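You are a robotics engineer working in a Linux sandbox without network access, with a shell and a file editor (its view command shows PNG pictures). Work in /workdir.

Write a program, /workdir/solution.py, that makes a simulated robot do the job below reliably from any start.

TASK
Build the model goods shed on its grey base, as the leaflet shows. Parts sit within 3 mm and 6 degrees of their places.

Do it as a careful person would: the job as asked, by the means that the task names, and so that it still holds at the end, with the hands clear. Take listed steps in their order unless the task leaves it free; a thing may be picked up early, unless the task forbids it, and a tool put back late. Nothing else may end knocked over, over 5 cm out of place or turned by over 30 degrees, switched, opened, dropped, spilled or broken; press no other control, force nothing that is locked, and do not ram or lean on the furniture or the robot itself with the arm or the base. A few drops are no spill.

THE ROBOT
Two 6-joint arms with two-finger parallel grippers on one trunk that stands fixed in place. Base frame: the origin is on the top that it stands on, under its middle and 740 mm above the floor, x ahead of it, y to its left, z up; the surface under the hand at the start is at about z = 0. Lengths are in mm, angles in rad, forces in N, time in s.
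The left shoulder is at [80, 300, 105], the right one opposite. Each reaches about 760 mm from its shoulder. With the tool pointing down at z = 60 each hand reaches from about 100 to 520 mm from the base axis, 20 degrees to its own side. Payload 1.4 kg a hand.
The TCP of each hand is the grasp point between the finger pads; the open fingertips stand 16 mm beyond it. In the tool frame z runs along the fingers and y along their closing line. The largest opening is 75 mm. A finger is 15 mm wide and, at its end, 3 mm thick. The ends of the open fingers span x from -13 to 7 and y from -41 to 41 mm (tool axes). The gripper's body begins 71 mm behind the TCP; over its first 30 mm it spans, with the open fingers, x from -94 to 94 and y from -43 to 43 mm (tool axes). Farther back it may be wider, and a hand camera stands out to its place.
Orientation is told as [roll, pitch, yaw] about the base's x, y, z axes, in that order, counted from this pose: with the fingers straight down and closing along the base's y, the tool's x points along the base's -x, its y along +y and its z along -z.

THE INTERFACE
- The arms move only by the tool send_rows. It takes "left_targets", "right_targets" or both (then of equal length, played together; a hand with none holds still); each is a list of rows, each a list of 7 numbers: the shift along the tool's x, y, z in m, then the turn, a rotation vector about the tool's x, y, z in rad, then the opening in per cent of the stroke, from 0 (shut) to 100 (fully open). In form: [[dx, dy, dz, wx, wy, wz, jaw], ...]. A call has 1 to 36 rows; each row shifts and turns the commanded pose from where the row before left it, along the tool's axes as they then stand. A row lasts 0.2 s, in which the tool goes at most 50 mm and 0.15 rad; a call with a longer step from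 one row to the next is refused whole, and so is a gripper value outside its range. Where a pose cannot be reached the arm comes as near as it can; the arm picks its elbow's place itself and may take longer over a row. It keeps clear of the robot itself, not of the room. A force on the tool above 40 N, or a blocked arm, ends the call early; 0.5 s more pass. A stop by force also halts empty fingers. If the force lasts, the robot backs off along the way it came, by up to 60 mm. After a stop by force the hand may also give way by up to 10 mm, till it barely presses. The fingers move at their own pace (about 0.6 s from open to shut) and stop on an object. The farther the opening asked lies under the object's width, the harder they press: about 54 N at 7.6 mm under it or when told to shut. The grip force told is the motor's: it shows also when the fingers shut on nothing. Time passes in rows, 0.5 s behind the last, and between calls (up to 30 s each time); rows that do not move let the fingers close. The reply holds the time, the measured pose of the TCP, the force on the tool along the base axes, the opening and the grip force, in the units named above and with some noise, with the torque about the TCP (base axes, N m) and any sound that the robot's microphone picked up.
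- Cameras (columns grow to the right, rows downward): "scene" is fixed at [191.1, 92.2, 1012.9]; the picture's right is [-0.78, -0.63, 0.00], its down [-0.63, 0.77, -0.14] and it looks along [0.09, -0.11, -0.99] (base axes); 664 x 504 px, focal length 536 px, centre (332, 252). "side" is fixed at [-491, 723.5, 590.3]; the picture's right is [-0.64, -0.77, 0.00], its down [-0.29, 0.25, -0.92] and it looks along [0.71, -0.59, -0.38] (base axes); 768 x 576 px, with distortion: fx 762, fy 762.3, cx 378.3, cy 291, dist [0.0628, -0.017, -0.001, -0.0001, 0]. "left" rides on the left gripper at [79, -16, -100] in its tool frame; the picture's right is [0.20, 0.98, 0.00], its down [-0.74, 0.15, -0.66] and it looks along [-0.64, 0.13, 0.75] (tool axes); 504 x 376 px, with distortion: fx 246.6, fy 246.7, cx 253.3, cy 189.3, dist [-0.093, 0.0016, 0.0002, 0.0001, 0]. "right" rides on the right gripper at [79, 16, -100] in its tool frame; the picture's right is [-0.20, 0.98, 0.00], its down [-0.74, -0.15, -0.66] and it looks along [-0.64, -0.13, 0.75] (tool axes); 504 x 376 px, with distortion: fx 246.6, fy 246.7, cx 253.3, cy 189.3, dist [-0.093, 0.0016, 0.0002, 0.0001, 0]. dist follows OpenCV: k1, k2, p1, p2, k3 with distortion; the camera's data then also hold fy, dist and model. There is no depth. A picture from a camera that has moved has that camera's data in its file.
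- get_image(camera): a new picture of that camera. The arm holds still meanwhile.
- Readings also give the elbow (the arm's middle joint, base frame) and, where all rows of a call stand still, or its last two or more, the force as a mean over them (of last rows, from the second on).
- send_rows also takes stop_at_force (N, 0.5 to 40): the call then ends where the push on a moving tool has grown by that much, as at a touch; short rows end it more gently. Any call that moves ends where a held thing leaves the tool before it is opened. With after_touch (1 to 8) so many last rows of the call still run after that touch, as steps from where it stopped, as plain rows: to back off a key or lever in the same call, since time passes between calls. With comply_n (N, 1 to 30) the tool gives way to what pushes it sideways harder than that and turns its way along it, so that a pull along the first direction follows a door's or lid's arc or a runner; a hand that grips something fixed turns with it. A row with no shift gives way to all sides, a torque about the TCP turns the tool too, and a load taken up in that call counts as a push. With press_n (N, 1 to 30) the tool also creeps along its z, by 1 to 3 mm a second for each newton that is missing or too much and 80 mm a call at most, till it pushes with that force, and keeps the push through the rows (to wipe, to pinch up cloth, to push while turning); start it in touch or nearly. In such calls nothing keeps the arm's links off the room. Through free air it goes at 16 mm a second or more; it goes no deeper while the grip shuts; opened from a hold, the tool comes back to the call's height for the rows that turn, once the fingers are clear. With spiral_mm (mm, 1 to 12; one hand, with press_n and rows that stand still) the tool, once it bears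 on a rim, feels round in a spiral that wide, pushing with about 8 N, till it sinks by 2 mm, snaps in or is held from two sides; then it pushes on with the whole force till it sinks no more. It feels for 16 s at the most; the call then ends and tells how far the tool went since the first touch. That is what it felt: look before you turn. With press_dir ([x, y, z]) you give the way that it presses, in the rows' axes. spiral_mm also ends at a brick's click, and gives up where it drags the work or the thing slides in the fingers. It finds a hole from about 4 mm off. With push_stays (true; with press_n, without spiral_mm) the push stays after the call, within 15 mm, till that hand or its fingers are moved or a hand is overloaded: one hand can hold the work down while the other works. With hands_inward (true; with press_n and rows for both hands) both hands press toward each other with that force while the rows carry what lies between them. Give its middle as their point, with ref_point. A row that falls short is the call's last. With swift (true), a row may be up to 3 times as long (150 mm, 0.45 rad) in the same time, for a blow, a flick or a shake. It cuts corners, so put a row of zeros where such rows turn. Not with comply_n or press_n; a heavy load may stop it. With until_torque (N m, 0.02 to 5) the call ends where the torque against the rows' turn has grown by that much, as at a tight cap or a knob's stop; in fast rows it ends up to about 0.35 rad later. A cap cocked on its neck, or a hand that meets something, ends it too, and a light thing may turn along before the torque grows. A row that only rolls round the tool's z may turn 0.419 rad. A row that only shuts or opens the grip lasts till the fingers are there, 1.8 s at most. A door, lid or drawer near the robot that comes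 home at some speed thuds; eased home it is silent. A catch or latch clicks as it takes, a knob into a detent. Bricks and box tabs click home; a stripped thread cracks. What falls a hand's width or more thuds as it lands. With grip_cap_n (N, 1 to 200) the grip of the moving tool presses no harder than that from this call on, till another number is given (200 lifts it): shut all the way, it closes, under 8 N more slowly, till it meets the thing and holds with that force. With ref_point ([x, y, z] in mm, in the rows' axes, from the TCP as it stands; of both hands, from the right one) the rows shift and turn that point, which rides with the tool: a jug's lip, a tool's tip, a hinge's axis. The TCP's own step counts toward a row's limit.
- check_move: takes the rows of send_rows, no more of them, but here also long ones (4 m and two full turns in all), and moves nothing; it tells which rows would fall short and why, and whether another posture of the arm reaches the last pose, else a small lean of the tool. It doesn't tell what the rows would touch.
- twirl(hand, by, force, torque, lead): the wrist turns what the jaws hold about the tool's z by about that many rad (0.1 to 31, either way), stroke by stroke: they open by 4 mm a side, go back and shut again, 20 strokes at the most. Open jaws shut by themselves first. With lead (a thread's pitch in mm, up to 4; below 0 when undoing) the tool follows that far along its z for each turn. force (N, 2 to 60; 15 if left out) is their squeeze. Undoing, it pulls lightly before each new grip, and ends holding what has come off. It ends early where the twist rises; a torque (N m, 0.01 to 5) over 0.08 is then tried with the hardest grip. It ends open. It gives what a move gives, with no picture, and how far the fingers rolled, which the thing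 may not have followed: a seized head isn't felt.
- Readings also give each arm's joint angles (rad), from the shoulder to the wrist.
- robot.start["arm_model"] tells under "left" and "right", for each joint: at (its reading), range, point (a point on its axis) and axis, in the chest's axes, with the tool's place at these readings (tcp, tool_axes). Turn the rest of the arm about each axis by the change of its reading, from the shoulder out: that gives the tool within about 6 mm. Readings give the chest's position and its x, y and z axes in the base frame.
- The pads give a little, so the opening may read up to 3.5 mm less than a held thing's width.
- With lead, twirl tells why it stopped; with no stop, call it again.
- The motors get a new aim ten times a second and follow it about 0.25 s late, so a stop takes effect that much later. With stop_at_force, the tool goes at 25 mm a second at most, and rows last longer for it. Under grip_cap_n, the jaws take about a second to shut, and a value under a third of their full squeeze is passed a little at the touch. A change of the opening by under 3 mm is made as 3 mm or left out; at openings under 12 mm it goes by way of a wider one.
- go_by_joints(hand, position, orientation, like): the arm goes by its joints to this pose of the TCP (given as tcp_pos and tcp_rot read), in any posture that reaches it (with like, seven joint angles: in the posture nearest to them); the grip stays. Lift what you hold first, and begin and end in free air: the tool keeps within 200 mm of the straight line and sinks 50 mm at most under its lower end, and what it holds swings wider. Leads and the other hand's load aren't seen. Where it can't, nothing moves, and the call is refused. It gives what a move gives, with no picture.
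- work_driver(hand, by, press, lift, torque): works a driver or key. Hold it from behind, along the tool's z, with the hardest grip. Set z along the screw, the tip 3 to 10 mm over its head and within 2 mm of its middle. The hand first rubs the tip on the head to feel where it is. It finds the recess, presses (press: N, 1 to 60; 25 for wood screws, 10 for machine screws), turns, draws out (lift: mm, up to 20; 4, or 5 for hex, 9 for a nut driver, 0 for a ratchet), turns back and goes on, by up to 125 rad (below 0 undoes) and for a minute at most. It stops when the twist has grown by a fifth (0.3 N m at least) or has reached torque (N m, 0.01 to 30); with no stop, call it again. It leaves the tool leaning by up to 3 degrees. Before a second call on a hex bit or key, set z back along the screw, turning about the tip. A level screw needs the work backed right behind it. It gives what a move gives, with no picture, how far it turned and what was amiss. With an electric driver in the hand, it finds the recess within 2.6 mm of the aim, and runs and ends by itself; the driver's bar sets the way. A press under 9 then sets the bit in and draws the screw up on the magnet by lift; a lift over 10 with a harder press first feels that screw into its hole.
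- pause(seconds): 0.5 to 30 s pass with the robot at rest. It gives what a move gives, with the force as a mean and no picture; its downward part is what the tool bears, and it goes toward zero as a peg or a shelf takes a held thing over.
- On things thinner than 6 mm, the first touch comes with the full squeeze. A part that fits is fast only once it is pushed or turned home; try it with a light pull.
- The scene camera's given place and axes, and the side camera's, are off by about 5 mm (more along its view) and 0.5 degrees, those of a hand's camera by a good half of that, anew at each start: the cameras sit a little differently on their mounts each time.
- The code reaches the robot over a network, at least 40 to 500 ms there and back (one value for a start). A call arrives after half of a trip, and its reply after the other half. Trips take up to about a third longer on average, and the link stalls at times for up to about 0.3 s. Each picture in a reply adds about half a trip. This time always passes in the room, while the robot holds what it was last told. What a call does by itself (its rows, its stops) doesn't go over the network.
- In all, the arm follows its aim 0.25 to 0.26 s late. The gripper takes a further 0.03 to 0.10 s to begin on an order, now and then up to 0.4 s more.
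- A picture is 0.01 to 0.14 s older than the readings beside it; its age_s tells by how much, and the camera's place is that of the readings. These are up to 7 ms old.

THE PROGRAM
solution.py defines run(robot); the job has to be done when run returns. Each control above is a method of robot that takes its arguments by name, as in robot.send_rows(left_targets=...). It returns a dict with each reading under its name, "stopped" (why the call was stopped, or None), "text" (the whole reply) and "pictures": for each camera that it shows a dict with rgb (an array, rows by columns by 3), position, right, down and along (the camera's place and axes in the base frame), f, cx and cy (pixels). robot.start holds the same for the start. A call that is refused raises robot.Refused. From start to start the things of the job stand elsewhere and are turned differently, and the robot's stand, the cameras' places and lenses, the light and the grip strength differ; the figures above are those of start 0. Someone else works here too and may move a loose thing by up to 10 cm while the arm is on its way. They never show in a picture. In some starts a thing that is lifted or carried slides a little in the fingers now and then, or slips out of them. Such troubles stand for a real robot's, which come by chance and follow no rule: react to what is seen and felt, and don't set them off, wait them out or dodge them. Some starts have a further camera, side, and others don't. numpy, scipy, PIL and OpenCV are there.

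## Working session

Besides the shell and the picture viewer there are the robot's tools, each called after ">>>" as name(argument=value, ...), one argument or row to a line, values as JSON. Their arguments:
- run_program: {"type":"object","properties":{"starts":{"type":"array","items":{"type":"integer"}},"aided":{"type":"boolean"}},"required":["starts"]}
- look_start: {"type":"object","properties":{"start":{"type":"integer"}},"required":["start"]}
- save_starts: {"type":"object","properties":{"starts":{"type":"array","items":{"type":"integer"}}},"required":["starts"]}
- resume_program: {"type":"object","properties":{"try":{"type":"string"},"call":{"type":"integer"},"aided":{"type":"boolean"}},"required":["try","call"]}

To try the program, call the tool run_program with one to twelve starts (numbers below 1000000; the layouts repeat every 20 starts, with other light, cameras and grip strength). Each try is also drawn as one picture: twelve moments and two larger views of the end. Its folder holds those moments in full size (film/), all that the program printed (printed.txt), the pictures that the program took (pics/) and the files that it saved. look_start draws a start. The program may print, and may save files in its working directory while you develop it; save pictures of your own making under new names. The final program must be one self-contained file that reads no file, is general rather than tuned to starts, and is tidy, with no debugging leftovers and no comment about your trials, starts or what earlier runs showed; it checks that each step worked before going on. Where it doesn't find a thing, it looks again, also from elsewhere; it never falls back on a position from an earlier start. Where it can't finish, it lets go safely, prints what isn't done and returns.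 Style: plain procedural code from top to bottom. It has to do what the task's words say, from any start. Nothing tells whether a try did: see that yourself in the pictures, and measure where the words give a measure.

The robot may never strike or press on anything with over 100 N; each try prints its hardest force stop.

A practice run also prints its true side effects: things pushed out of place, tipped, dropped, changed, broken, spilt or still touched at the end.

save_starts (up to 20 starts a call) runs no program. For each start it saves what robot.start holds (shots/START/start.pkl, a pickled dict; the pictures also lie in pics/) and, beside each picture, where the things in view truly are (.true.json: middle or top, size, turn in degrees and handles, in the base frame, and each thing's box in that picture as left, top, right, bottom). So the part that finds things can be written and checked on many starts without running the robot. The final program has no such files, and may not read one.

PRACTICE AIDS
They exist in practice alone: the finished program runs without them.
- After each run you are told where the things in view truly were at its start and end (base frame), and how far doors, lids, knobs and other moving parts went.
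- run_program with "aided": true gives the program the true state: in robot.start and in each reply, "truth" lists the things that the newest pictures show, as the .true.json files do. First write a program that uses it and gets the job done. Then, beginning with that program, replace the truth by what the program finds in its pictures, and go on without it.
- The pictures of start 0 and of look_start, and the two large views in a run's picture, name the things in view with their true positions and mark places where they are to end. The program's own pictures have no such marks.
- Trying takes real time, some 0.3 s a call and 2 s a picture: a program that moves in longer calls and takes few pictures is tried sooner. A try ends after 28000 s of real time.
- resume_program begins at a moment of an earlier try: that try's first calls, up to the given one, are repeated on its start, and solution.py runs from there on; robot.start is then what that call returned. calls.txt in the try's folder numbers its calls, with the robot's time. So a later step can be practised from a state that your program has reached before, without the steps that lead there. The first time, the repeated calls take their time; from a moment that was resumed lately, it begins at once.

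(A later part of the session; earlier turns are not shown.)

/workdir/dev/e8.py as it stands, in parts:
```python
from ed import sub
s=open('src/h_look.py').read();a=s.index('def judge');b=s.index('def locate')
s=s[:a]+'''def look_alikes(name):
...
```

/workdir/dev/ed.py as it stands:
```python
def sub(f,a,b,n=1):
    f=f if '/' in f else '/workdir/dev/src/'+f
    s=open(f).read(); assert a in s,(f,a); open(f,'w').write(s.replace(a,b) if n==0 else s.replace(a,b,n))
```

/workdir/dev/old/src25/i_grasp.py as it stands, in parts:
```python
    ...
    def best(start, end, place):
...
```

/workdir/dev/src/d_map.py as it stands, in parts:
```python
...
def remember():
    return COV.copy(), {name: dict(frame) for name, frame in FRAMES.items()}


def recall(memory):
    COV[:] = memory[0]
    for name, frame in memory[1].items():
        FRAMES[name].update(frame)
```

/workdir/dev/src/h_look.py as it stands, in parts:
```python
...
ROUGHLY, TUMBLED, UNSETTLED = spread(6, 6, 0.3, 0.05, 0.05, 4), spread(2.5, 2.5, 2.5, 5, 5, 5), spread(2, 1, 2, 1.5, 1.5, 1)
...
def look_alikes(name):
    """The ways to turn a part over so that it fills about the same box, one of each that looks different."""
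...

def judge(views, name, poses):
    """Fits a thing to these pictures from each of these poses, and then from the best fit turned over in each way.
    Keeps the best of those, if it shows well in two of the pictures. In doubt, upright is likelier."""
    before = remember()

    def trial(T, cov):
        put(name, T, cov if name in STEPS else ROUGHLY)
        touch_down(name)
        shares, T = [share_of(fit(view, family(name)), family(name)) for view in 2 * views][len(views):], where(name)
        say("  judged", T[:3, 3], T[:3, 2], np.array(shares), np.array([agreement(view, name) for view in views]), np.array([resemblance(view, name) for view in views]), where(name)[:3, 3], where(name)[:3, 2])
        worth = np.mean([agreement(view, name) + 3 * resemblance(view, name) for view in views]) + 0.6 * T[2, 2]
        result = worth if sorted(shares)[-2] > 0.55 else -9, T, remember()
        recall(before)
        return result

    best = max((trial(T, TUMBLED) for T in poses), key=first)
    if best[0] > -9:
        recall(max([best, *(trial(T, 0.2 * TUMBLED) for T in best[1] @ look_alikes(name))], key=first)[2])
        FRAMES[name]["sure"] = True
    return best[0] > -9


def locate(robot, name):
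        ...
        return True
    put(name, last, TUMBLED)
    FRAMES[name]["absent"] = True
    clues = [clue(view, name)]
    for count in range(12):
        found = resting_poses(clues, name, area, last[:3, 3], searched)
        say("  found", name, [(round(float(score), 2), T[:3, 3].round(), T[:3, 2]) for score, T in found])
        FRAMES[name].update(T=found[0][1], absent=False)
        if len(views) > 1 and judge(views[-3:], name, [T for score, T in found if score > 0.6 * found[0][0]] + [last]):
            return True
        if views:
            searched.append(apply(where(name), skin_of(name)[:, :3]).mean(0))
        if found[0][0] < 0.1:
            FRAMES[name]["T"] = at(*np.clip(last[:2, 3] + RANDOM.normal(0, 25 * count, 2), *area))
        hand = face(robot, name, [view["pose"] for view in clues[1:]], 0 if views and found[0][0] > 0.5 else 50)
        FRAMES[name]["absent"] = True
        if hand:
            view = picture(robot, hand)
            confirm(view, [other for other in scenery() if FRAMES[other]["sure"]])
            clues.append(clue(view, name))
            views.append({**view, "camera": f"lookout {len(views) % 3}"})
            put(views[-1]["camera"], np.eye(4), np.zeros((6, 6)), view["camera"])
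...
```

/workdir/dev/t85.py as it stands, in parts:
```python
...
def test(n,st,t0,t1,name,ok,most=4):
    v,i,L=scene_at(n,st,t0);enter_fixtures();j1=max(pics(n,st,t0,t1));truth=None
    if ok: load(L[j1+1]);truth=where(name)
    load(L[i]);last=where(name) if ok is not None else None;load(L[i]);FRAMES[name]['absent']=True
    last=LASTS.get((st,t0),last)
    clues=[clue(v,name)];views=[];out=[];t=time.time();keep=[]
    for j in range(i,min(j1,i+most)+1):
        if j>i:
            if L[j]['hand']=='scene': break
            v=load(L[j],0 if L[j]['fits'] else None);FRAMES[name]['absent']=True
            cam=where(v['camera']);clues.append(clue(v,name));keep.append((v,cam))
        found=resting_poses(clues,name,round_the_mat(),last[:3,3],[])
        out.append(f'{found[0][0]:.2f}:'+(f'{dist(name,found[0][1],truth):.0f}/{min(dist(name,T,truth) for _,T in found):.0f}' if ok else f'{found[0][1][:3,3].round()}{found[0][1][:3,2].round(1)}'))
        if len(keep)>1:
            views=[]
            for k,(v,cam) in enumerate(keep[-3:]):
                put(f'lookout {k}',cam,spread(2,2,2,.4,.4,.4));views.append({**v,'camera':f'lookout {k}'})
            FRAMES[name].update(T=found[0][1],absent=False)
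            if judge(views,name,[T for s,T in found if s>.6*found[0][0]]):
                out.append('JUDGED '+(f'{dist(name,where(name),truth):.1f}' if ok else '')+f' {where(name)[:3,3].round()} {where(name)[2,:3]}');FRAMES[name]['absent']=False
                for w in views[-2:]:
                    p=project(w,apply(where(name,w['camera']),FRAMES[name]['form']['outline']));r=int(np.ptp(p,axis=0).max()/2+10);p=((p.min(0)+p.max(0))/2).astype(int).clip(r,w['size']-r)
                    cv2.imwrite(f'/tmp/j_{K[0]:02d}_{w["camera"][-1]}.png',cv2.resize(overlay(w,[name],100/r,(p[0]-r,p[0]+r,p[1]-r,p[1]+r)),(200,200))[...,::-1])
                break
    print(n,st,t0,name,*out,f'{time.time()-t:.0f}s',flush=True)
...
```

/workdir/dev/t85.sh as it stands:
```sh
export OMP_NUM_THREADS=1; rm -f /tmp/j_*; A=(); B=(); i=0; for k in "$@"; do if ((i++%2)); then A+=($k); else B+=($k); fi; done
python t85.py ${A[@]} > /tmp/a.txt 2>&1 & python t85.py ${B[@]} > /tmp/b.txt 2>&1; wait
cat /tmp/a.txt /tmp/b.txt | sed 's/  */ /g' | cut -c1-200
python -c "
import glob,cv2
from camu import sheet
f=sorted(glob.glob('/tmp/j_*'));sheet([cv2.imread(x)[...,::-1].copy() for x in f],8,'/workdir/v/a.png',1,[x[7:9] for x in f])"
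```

```bash
cd /workdir/dev; cat dv.py; cat sm.sh f.sh; cat main_dev.py
```

```text
"""dev harness: the core plus logging, aided map, overlays"""
import glob,pickle,json,sys,time,os
sys.path.insert(0,'/workdir/dev')
for _f in sorted(glob.glob('/workdir/dev/src/[a-z]_*.py')): exec(compile(open(_f).read(),_f,'exec'))
from camu import sheet,start
np.set_printoptions(precision=2,suppress=True,linewidth=200)
KIND={'goods shed base':'base','grooved timber post':'post','door panel':'door','window panel':'window','plain brick panel':'plain','plastered partition':'partition','brick gable':'gable','ridge beam':'beam','slate roof':'roof'}
def truth_of(s): return json.load(open(f'/workdir/shots/{s%20}/pics/000_scene.true.json'))['things']
def aided_map(truth,leaf=((470,257),(507,-143))):
    x,y=truth[1]['centre'][0]+25,truth[1]['centre'][1]-48
    put('mat',at(x+98,y+225),spread(3,3,.1,.01,.01,.1),form=FORMS['mat'])
    put('post rack',at(x,y),spread(.5,.5,.1,.02,.02,.2),form=FORMS['post rack']);put('wall rack',at(x+45,y+450),spread(2,2,.1,.02,.02,.2),form=FORMS['wall rack'])
    n={}
    for t in truth:
        k=KIND[t['name']];n[k]=n.get(k,0)+1;name=f'{k} {n[k]}' if k in('post','window','gable') else k
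        put(name,at(*t['centre'][:2],t['foot_top_z'][0],t['yaw']*DEG),spread(.7,.7,.1,.05,.05,.6) if k in('base','roof','beam') else spread(.6,.6,.1,.2,.2,.6),form=FORMS[k])
    A,B=np.array(leaf,float);u=unit(B-A);m=np.array([-u[1],u[0]])
    FIXTURES['leaflet']=[solid([(*(p+m*d),z) for p in(A-5*u,B+5*u) for d,z in((0,0),(150,262),(250,0))],'lead')['planes']]
LOG=[];_picture=picture;_fit=fit;T0=time.time()
def picture(robot,hand):
    dump();v=_picture(robot,hand);LOG.append(dict(view={**v,'rgb':v['rgb'].astype(np.uint8),'slopes':{}},hand=hand,arms={h:dict(a) for h,a in ARMS.items()},before=small(remember()),fits=[]));v['n']=len(LOG)-1;return v
def small(m): return m[0].astype(np.float32)[:6*len(m[1]),:6*len(m[1])].copy(),{n:{k:v for k,v in f.items() if k not in('form','gain')} for n,f in m[1].items()}
def fit(view,names):
    t=time.time();r=_fit(view,names)
    if 'n' in view and LOG[view['n']]: LOG[view['n']]['fits'].append((names,r,small(remember())[1]))
    say('  fit',view.get('n'),{k:(int(c),round(float(s),2)) for k,(c,s) in r.items() if c},f'{time.time()-t:.1f}s');return r
OUT=[]
def say(*a):
    OUT.append(' '.join(str(x) for x in a))
    if os.path.basename(os.getcwd())=='dev': print(OUT[-1])
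    else: open('say.txt','a').write(f'[{time.time()-T0:.0f}] '+OUT[-1]+'\n')
def dump():
    os.makedirs('L',exist_ok=True)
    for i,l in enumerate(LOG):
        if l is not None: pickle.dump(l,open(f'L/{i:03d}.pkl','wb'))
        if i<len(LOG)-1: LOG[i]=None
class Lazy:
    def __init__(s,d): s.f=sorted(glob.glob(d+'/L/*.pkl'))
    def __len__(s): return len(s.f)
    def __getitem__(s,i): return pickle.load(open(s.f[i],'rb'))
def rundir(n,s=''): return sorted(glob.glob(f'/workdir/runs/{n:03d}_*{s}'))[0]
def runlog(n,s=''): return Lazy(rundir(n,s))
def form_of(n): return FINGERS[int(n.split()[-1])] if 'finger' in n else FORMS.get(kind_of(n))
def load(l,k=None):
    """sets the map to before a logged picture (k None) or after its k-th fit"""
    cov,fr=l['before'];fr=fr if k is None or not l['fits'] else l['fits'][k][2]
    FRAMES.clear();COV[:]=0;COV[:len(cov),:len(cov)]=cov;ARMS.clear();ARMS.update({h:dict(a) for h,a in l['arms'].items()})
    for n,f in fr.items(): FRAMES[n]={**f,'form':form_of(n),'gain':np.eye(len(COV))[f['rows']]}
    for h in HANDS: place_arm(h)
    return {**l['view'],'rgb':l['view']['rgb'].astype(np.float32),'slopes':{}}
def overlay(view,names,s=2,crop=None,gam=0.7):
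    im=(255*(view['rgb']/255)**gam).astype(np.uint8);im=cv2.resize(im,None,fx=s,fy=s,interpolation=cv2.INTER_CUBIC)
    e=expected_edges(view,names) if names else {'index':[]}
    if len(e['index']):
        px,_=edge_pixels(view,e);m,w=measure(view,e,px,2.5)
        for p,a,b in zip(px,m,w): cv2.circle(im,tuple(int(round(v*16)) for v in (p+.5)*s-.5),14,(0,255,0) if abs(a)<1 and b>.3 else (255,255,0) if b>.3 else (255,0,255),-1,cv2.LINE_AA,4)
    return im if crop is None else im[int(crop[2]*s):int(crop[3]*s),int(crop[0]*s):int(crop[1]*s)]
def show(n,idx,s=1.5,cols=3,crop=(52,452,0,260),names=None,k=-1,st='',out='a'):
    L=runlog(n,st) if isinstance(n,int) else n;ims=[]
    for i in idx:
        v=load(L[i],k);ims.append(overlay(v,[x for x in things() if 'finger' not in x or L[i]['hand'] in x] if names is None else names,s,crop))
    sheet(ims,cols,f'/workdir/v/{out}.png',1,list(idx))
def rect(view,T,ax,ra,rb,off,s=8,gam=0.6,grid=10):
    """view of the plane of thing pose T (camera axes) spanned by axes ax=(a,b); b is up"""
    a=np.arange(ra[0],ra[1],1/s);b=np.arange(rb[1],rb[0],-1/s);A,B=np.meshgrid(a,b);P=np.full((A.size,3),float(off));P[:,ax[0]]=A.ravel();P[:,ax[1]]=B.ravel()
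    m=project(view,apply(T,P)).astype(np.float32).reshape(*A.shape,2)
    im=(255*(np.clip(cv2.remap(view['rgb'],m[...,0],m[...,1],cv2.INTER_CUBIC),0,255)/255.)**gam).astype(np.uint8)
    for x in range(-200,201,grid):
        for y in range(-200,201,grid): cv2.circle(im,(int((x-ra[0])*s),int((rb[1]-y)*s)),2 if x==0 or y==0 else 1,(0,255,255),-1)
    return im
def six(x): return np.r_[x[:3],x[3:]/DEG].round(2)
def begin(robot,layout):
    enter_arms(robot.start);enter_fixtures(robot.start['pictures']['scene']['position']);aided_map(truth_of(layout))
    for h in HANDS:
        confirm(make_view(h+' camera',robot.start['pictures'][h]),[f'{h} finger -1',f'{h} finger 1'],0.3);set_aim(robot,h)
        say(h,'mount',six(offset(ARMS[h]['mount'],FRAMES[h+' camera']['T'])))
def report(layout):
    tr={KIND[t['name']]:t for t in truth_of(layout)};P=np.array(truth_of(layout)[1]['centre'][:2])+(25,-48)
    d=where('post rack')[:2,3]-P
    say('rack off',d.round(1),round(yaw_of(where('post rack'))/DEG,1),'wall',(where('wall rack','post rack')[:2,3]).round(1),'mat',where('mat','post rack')[:2,3].round(1),'leaflet',(where('leaflet')[:2,3]-where('mat')[:2,3]).round())
    W=at(*P)@inverse(where('post rack'))
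    for n in('base','roof','beam'):
        T=W@where(n);say(' ',n,FRAMES[n]['sure'],(T[:2,3]-tr[n]['centre'][:2]).round(1),round(T[2,3],1),round((yaw_of(T)/DEG-tr[n]['yaw']+180)%360-180,1))
    say(' ',*[f"{n} {FRAMES[n]['sure']} {(W@where(n))[:3,3].round()} {yaw_of(where(n))/DEG:.0f}" for n in('chimney','barrel','vent','pot')])
def layout_here(): return int(os.getcwd().split('start')[-1])%20
def wrap(name,show=lambda r:r):
    f=globals()[name]
    def g(*a,**k):
        t=time.time();r=f(*a,**k);say(name,*[x for x in a if isinstance(x,str)],'->',show(r),f'{time.time()-t:.1f}s');return r
    globals()[name]=g
wrap('seek');wrap('spot');wrap('inspect');wrap('locate');wrap('pass_through');wrap('route',lambda r:r is not None);wrap('viewpoint',lambda r:r and r[0])
SEEN=set()
def checkpoint(robot,name,done=()):
    """state for resume_program: the number of the last call is in calls.txt at this clock"""
    if name in SEEN: say('NOTE recheck',name,FRAMES[name]['sure'],six(offset(nearest_seat(name),where(name,STEPS[name][0]))));return
    SEEN.add(name)
    tag=list(STEPS).index(name) if name in STEPS else name
    r=robot.pause(seconds=0.5);say('CHECKPOINT',tag,'clock',r['clock'])
    [v.update(slopes={}) for v in FIRST_VIEWS.values()];pickle.dump((remember()[0],{n:{k:v for k,v in f.items() if k not in('form',)} for n,f in FRAMES.items()},ARMS,FIXTURES,FIRST_VIEWS if tag==0 else {},set(done)),open(f'ck_{tag}.pkl','wb'))
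def restore(path):
    cov,fr,arms,fx,ln,done=pickle.load(open(path,'rb'));FIRST_VIEWS.update(pickle.load(open(os.path.dirname(path)+'/ck_0.pkl','rb'))[4]);FRAMES.clear();COV[:]=cov;ARMS.clear();ARMS.update(arms);FIXTURES.clear();FIXTURES.update(fx);enter_fixtures()
    for n,f in fr.items(): FRAMES[n]={**f,'form':form_of(n)}
    return done
wrap('gauge');wrap('take');wrap('insert');wrap('build_step');wrap('plan_move',lambda r:r is not None)
def closeups(L,items,name,z=10,r=32,s=6,cols=6,names=None,out='a'):
    """items: picture numbers or (number, fit index); a plain and an overlaid crop round a thing"""
    ims=[];lab=[]
    for it in items:
        i,k=it if isinstance(it,tuple) else (it,-1)
        v=load(L[i],k);p=project(v,apply(where(name,v['camera']),[(0,0,z)]))[0].astype(int).clip(r,v['size']-r);c=(p[0]-r,p[0]+r,p[1]-r,p[1]+r)
        ims+=[overlay(v,[],s,c),overlay(v,names or [name],s,c)];lab+=[it]*2
    sheet(ims,cols,f'/workdir/v/{out}.png',1,lab)
def pics(n,st,t0,t1):
    import re
    return sorted({int(m[2]) for l in open(rundir(n,st)+'/say.txt') if (m:=re.match(r'\[(\d+)\]   fit (\d+)',l)) and t0<=int(m[1])<=t1})
#!/bin/bash
for d in /workdir/runs/$1*; do echo "== $d $(tail -1 $d/say.txt | cut -c1-8)"; grep -e TAPS $d/say.txt | sed 's/.*TAPS //; s/ \([0-9]*\)$/:\1/' | tr '\n' ',' ; echo; grep -e 'False' -e 'NOTE' $d/say.txt | cut -c1-130 | head -${2:-14}; tail -2 $d/printed.txt 2>/dev/null; done
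f () { grep -v -e '  fit' -e 'grip shares' -e ' route .*True' -e 'pass_through.*True' -e 'plan_move' -e viewpoint -e ' approach ' -e ' opening ' -e '  way ' -e '  share ' -e ' judged ' -e 'spot .*True' -e 'inspect .*True' $1/say.txt | awk -F'[][]' -v a=${2:-0} -v b=${3:-99999} '$2>=a && $2<=b' | sed 's/  */ /g; s/\] \[[^]]*\] grip/] grip/; s/array//g' | cut -c1-${4:-150}; }
import sys; sys.path.insert(0,'/workdir/dev')
from dv import *
import dv
RESUME=None
def run(robot):
  try:
    if RESUME: restore(RESUME[0]);enter_fixtures(where("scene camera")[:3,3]);build(robot);[park(robot,h) for h in HANDS];print(undone())
    else: dv.run(robot)
    picture(robot,'scene')
    for n in ('chimney','vent','barrel','pot'):
        if FRAMES[n]['sure']: say('END',n,six(offset(nearest_seat(n),where(n,STEPS[n][0]))))
  finally: dump()
```

```bash
cd /workdir/dev; cat > e40.py <<'EOF'
from ed import sub
sub('h_look.py','''    def trial(T, cov):
''','''    def trial(T, cov, enough):
''')
sub('h_look.py','''        result = worth if sorted(shares)[-2] > 0.55 else -9, T, remember()''','''        result = worth if sorted(shares)[-2] > enough else -9, T, remember()''')
sub('h_look.py','''    best = max((trial(T, TUMBLED) for T in poses), key=first)''','''    best = max((trial(T, TUMBLED, 0.55) for T in poses), key=first)''')
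sub('h_look.py','''*(trial(T, 0.2 * TUMBLED) for T in''','''*(trial(T, 0.2 * TUMBLED, 0.3) for T in''')
sub('h_look.py','''        if found[0][0] < 0.1:
''','''        if found[0][0] < (0.1 if views else 0.25):
''')
EOF
PYTHONPATH=. python e40.py; python t85.py; V=1 bash t85.sh 2 6 0 3
```

```text
[(0, (40, '20000', 264, 330, 'post 2', True)), (1, (40, '20000', 351, 401, 'post 2', True)), (2, (40, '20002', 273, 340, 'post 2', True)), (3, (40, '20002', 577, 652, 'post 6', True)), (4, (40, '20002', 1206, 1261, 'chimney', True)), (5, (40, '20003', 657, 687, 'gable 2', True)), (6, (40, '20003', 1232, 1284, 'window 1', True)), (7, (40, '20003', 1310, 1348, 'window 1', True)), (8, (40, '20003', 1496, 1530, 'window 1', True)), (9, (40, '20003', 1727, 1793, 'window 1', True)), (10, (40, '20003', 1996, 2039, 'window 1', True)), (11, (40, '20003', 2436, 2487, 'window 1', True)), (12, (40, '20004', 262, 321, 'post 2', True)), (13, (40, '20005', 613, 659, 'plain', True)), (14, (40, '20005', 746, 901, 'door', True)), (15, (40, '20005', 1436, 1492, 'barrel', True)), (16, (40, '20009', 689, 858, 'window 1', False)), (17, (40, '20014', 650, 695, 'gable 2', True)), (18, (40, '20014', 990, 1047, 'door', True)), (19, (40, '20014', 1397, 1433, 'chimney', True)), (20, (40, '20015', 646, 795, 'gable 1', False))]
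 [0.48 0.69] [0.57 0.53] [0.62 0.34] [380. 48. 5.] [ 0.4 -0.9 0. ]
 [0.75 0.89] [0.56 0.77] [0.04 0.12] [365. 8. 5.] [0.9 0.4 0. ]
 [0.62 0.53] [0.55 0.5 ] [0.06 0.15] [418. 29. 5.] [-0.9 -0.4 -0. ]
 [0.47 0.39] [0.47 0.4 ] [0.23 0.37] [403. -8. 5.] [-0.4 0.9 -0. ]
 [0.73 0.91] [0.54 0.75] [0.03 0.11] [366. 8. 5.] [0.9 0.4 0. ]
 [0.48 0.65] [0.5 0.54] [0.62 0.36] [382. 48. 5.] [ 0.4 -0.9 0. ]
 [0.46 0.41] [0.5 0.44] [0.26 0.35] [405. -9. 5.] [-0.4 0.9 -0. ]
 [0.6 0.55] [0.57 0.5 ] [0.05 0.15] [421. 30. 5.] [-0.9 -0.4 0. ]
40 20003 1232 window 1 0.36:46/46 0.70:49/5 1.56:49/3 JUDGED 48.7 [382. 48. 5.] [ 0. -1. 0.] 9s
 [0.03 0.35] [0.06 0.3 ] [0.02 0.12] [ 222. -361. 27.] [-0.1 1. -0.1]
 [0.02 0.18] [0.03 0.17] [-0. 0.08] [ 190. -285. 9.] [ 0.5 -0.7 0.5]
 [0.05 0.3 ] [0.04 0.19] [0. 0.19] [ 215. -280. 15.] [ 0.1 -1. 0.2]
 [0.55 0.12] [0.45 0.09] [ 0.01 -0.03] [ 203. -301. 7.] [0.3 0.4 0.8]
 [0.29 0. 0.52] [0.29 0. 0.5 ] [ 0.29 -0.13 0.08] [ 212. -309. 3.] [ 0.3 -0.1 1. ]
 [0.12 0.03 0. ] [0.13 0.07 0. ] [-0.13 0.23 0. ] [ 194. -307. 6.] [0.4 0.6 0.7]
 [0.16 0. 0.09] [0.17 0.03 0.07] [-0.03 0.14 0.39] [ 202. -283. 59.] [-0.4 -0.6 -0.7]
 [0.06 0.34 0. ] [0.06 0.34 0. ] [0.01 0.04 0. ] [ 210. -268. 8.] [ 0.1 -0.9 0.3]
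 [0.56 0.31 0.36] [0.48 0.23 0.37] [-0.1 -0.03 -0.17] [ 231. -323. 75.] [-0.3 0.1 -1. ]
 [0.8 0.42 0.89] [0.72 0.45 0.86] [ 0.09 -0.02 0.11] [ 211. -316. 3.] [ 0.3 -0. 1. ]
 [0.09 0.15 0.28] [0.15 0.15 0.3 ] [0.07 0.03 0.12] [ 213. -335. 25.] [0.2 1. 0. ]
 [0.18 0.14 0.18] [0.19 0.12 0.19] [0.1 0.2 0.12] [ 220. -264. 10.] [-0. -1. 0.2]
 [0.89 0.42 0.89] [0.8 0.44 0.86] [ 0.15 -0.03 0.11] [ 210. -317. 3.] [ 0.3 -0. 1. ]
 [0.74 0.37 0.78] [0.66 0.36 0.72] [0.01 0.03 0.09] [ 231. -319. 74.] [-0.3 0. -1. ]
40 20002 577 post 6 0.40:250/245 0.78:40/40 0.52:47/35 0.62:9/9 0.70:58/7 JUDGED 4.4 [ 210. -317. 3.] [ 0.28 -0.04 0.96] 20s
 [0.57 0.47] [0.59 0.46] [0.34 0.13] [ 309. -253. 10.] [-0.1 -1. 0. ]
 [0.47 0.4 ] [0.46 0.3 ] [ 0.02 -0.02] [ 302. -325. 12.] [ 0.1 1. -0. ]
 [1. 0.62 1. ] [0.91 0.74 0.92] [0.06 0.45 0.51] [ 307. -254. 8.] [-0.1 -1. 0. ]
 [0.75 0.39 0.57] [0.67 0.3 0.64] [-0.02 -0.09 -0.17] [ 303. -328. 11.] [0.1 1. 0. ]
 [0. 0.6 0.96] [0. 0.75 0.91] [-0.22 0.42 0.51] [ 307. -254. 8.] [-0.1 -1. 0. ]
 [0. 0.46 0.94] [0.97 0.61 0.85] [0.25 0.3 0.47] [ 302. -327. 9.] [ 0.1 1. -0. ]
40 20002 273 post 2 0.29:59/24 1.23:58/10 1.82:10/10 3.16:7/7 JUDGED 6.5 [ 307. -254. 8.] [-0.01 1. 0.01] 13s
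 [0.64 0.49] [0.54 0.46] [0.21 0.08] [ 351. -314. 9.] [-0.1 1. 0. ]
 [0.72 0.55] [0.52 0.36] [0.11 0.07] [ 345. -241. 11.] [ 0.1 -1. 0. ]
 [0.53 0.59] [0.37 0.44] [0.31 0.18] [ 345. -241. 11.] [ 0.1 -1. 0. ]
 [0.7 0.64] [0.6 0.48] [0.26 0.16] [ 349. -315. 12.] [-0.1 1. -0. ]
40 20000 264 post 2 0.45:8/8 1.21:2/2 1.64:58/6 JUDGED 58.4 [ 349. -315. 12.] [-0.9 0.43 -0.01] 8s
```

```bash
cd /workdir/dev; cat > e41.py <<'EOF'
from ed import sub
sub('h_look.py','''def judge(views, name, poses):
    """Fits a thing to these pictures from each of these poses, and then from the best fit turned over in each way.
    Keeps the best of those, if it shows well in two of the pictures. In doubt, upright is likelier."""''','''def judge(views, name, poses, lead):
    """Fits a thing to these pictures from each of these poses, and then from the best fit turned over in each way. Keeps
    the best of those if it shows well in two of the pictures and has this lead over the others. Upright counts as likelier."""''')
sub('h_look.py','''    if best[0] > -9:
        recall(max([best, *(trial(T, 0.2 * TUMBLED, 0.3) for T in best[1] @ look_alikes(name))], key=first)[2])
        FRAMES[name]["sure"] = True
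    return best[0] > -9
''','''    if best[0] == -9:
        return False
    results = [trial(T, 0.2 * TUMBLED, 0.3) for T in best[1] @ look_alikes(name)]
    best, *others = sorted([max(best, results[0], key=first), *results[1:]], key=first, reverse=True)
    if others and best[0] < others[0][0] + lead:
        return False
    recall(best[2])
    FRAMES[name]["sure"] = True
    return True
''')
sub('h_look.py','''        if len(views) > 1 and judge(views[-3:], name, [T for score, T in found if score > 0.6 * found[0][0]] + [last]):
''','''        likely = [T for score, T in found if score > 0.6 * found[0][0]] + [last]
        if len(views) > 1 and judge(views[-3:], name, likely, 0.5 - 0.08 * len(views)):
''')
EOF
PYTHONPATH=. python e41.py; sed -i 's/\[T for s,T in found if s>.6\*found\[0\]\[0\]\])/[T for s,T in found if s>.6*found[0][0]],0.5-0.08*len(keep))/' t85.py; grep -n "def look_alikes" -A8 src/h_look.py; grep -n "def differ" -A8 src/*.py;  bash t85.sh 0 1 2 3 4 5 6 7 8 9 10 11 12 13 15 17 18 19
```

```text
197:def look_alikes(name):
198-    """The ways to turn a part over so that it fills about the same box, one of each that looks different."""
199-    low, high, found = FRAMES[name]["form"]["low"], FRAMES[name]["form"]["high"], []
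200-    for T in CUBE_TURNS[np.argsort(-CUBE_TURNS[:, 2, 2], kind="stable")] if name in STEPS else [np.eye(4)]:
201-        if np.abs(np.abs(T[:3, :3]) @ (high - low) - (high - low)).max() < 3 and all(differ(name, T, other) for other in found):
202-            found.append(T)
203-    return at(*(low + high) / 2) @ np.array(found) @ at(*-(low + high) / 2)
204-
205-
src/c_parts.py:115:def differ(name, A, B):
src/c_parts.py-116-    """Whether a thing is turned clearly otherwise in the two poses."""
src/c_parts.py-117-    return np.trace((inverse(A) @ B @ symmetries(name)).T).max() < 3.5
40 20000 351 post 2 0.47:59/9 1.63:10/10 2.31:7/7 3.49:2/2 JUDGED 1.2 [ 346. -242. 9.] [ 1. -0. -0.] 13s
40 20002 577 post 6 0.40:251/247 0.79:69/36 0.62:7/7 0.59:36/29 0.83:10/10 JUDGED 3.2 [ 209. -322. 3.] [-0.29 -0.02 0.96] 20s
40 20003 657 gable 2 0.72:66/11 2.41:5/5 3.50:4/4 JUDGED 2.9 [ 347. -128. 3.] [ 0. -1. 0.01] 9s
40 20003 1310 window 1 0.50:47/11 1.29:45/8 2.34:45/8 JUDGED 44.6 [389. 55. 5.] [-0. 1. -0.] 9s
40 20003 1727 window 1 0.20:296/290 0.78:6/6 1.49:6/6 JUDGED 5.2 [475. -62. 5.] [ 0. -1. 0.] 8s
40 20003 2436 window 1 0.37:200/199 0.48:6/6 0.38:198/191 1.20:5/5 1.77:5/5 JUDGED 4.0 [ 371. -137. 6.] [-0. -1. -0.] 21s
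40 20005 613 plain 0.33:47/9 0.27:44/6 0.95:44/18 JUDGED 5.7 [391. 125. 13.] [0. 0. 1.] 9s
40 20014 650 gable 2 0.53:59/34 1.66:14/14 2.69:56/14 8s
40 20014 1397 chimney 0.48:3/3 1.09:40/2 1.91:2/2 JUDGED 1.3 [210. -32. 11.] [ 1. -0. 0.02] 7s
40 20000 264 post 2 0.44:17/11 1.25:8/7 1.71:58/5 3.40:4/4 14s
40 20002 273 post 2 0.31:18/18 1.33:59/10 2.02:11/11 3.28:8/8 13s
40 20002 1206 chimney 0.23:265/265 0.35:5/5 0.71:40/1 JUDGED 2.3 [101. -36. 11.] [ 0. -1. 0.01] 7s
40 20003 1232 window 1 0.35:50/50 0.71:52/9 1.52:49/6 JUDGED 48.8 [379. 46. 5.] [ 0. 1. -0.] 9s
40 20003 1496 window 1 0.19:238/238 1.12:45/4 2.06:10/10 JUDGED 1.8 [451. -81. 5.] [ 0. -1. -0.] 8s
40 20003 1996 window 1 0.39:15/15 1.24:3/3 1.63:3/3 8s
40 20004 262 post 2 0.34:59/14 1.02:5/5 1.89:58/6 JUDGED 58.5 [ 367. -177. 8.] [-0. -1. 0.] 7s
40 20005 1436 barrel 0.76:15/15 1.55:31/6 1.91:5/5 2.47:31/7 12s
40 20014 990 door 0.26:10/10 0.48:2/2 1.04:5/5 JUDGED 2.4 [220. 54. 6.] [ 0. -1. -0.] 8s
```

```bash
cd /workdir/dev; sed -i 's/enter_fixtures(where("scene camera")\[:3,3\]);//' main_dev.py; cp main_dev.py ../solution.py; rm -rf src_042; cp -r src src_042
```

```text
(no output)
```

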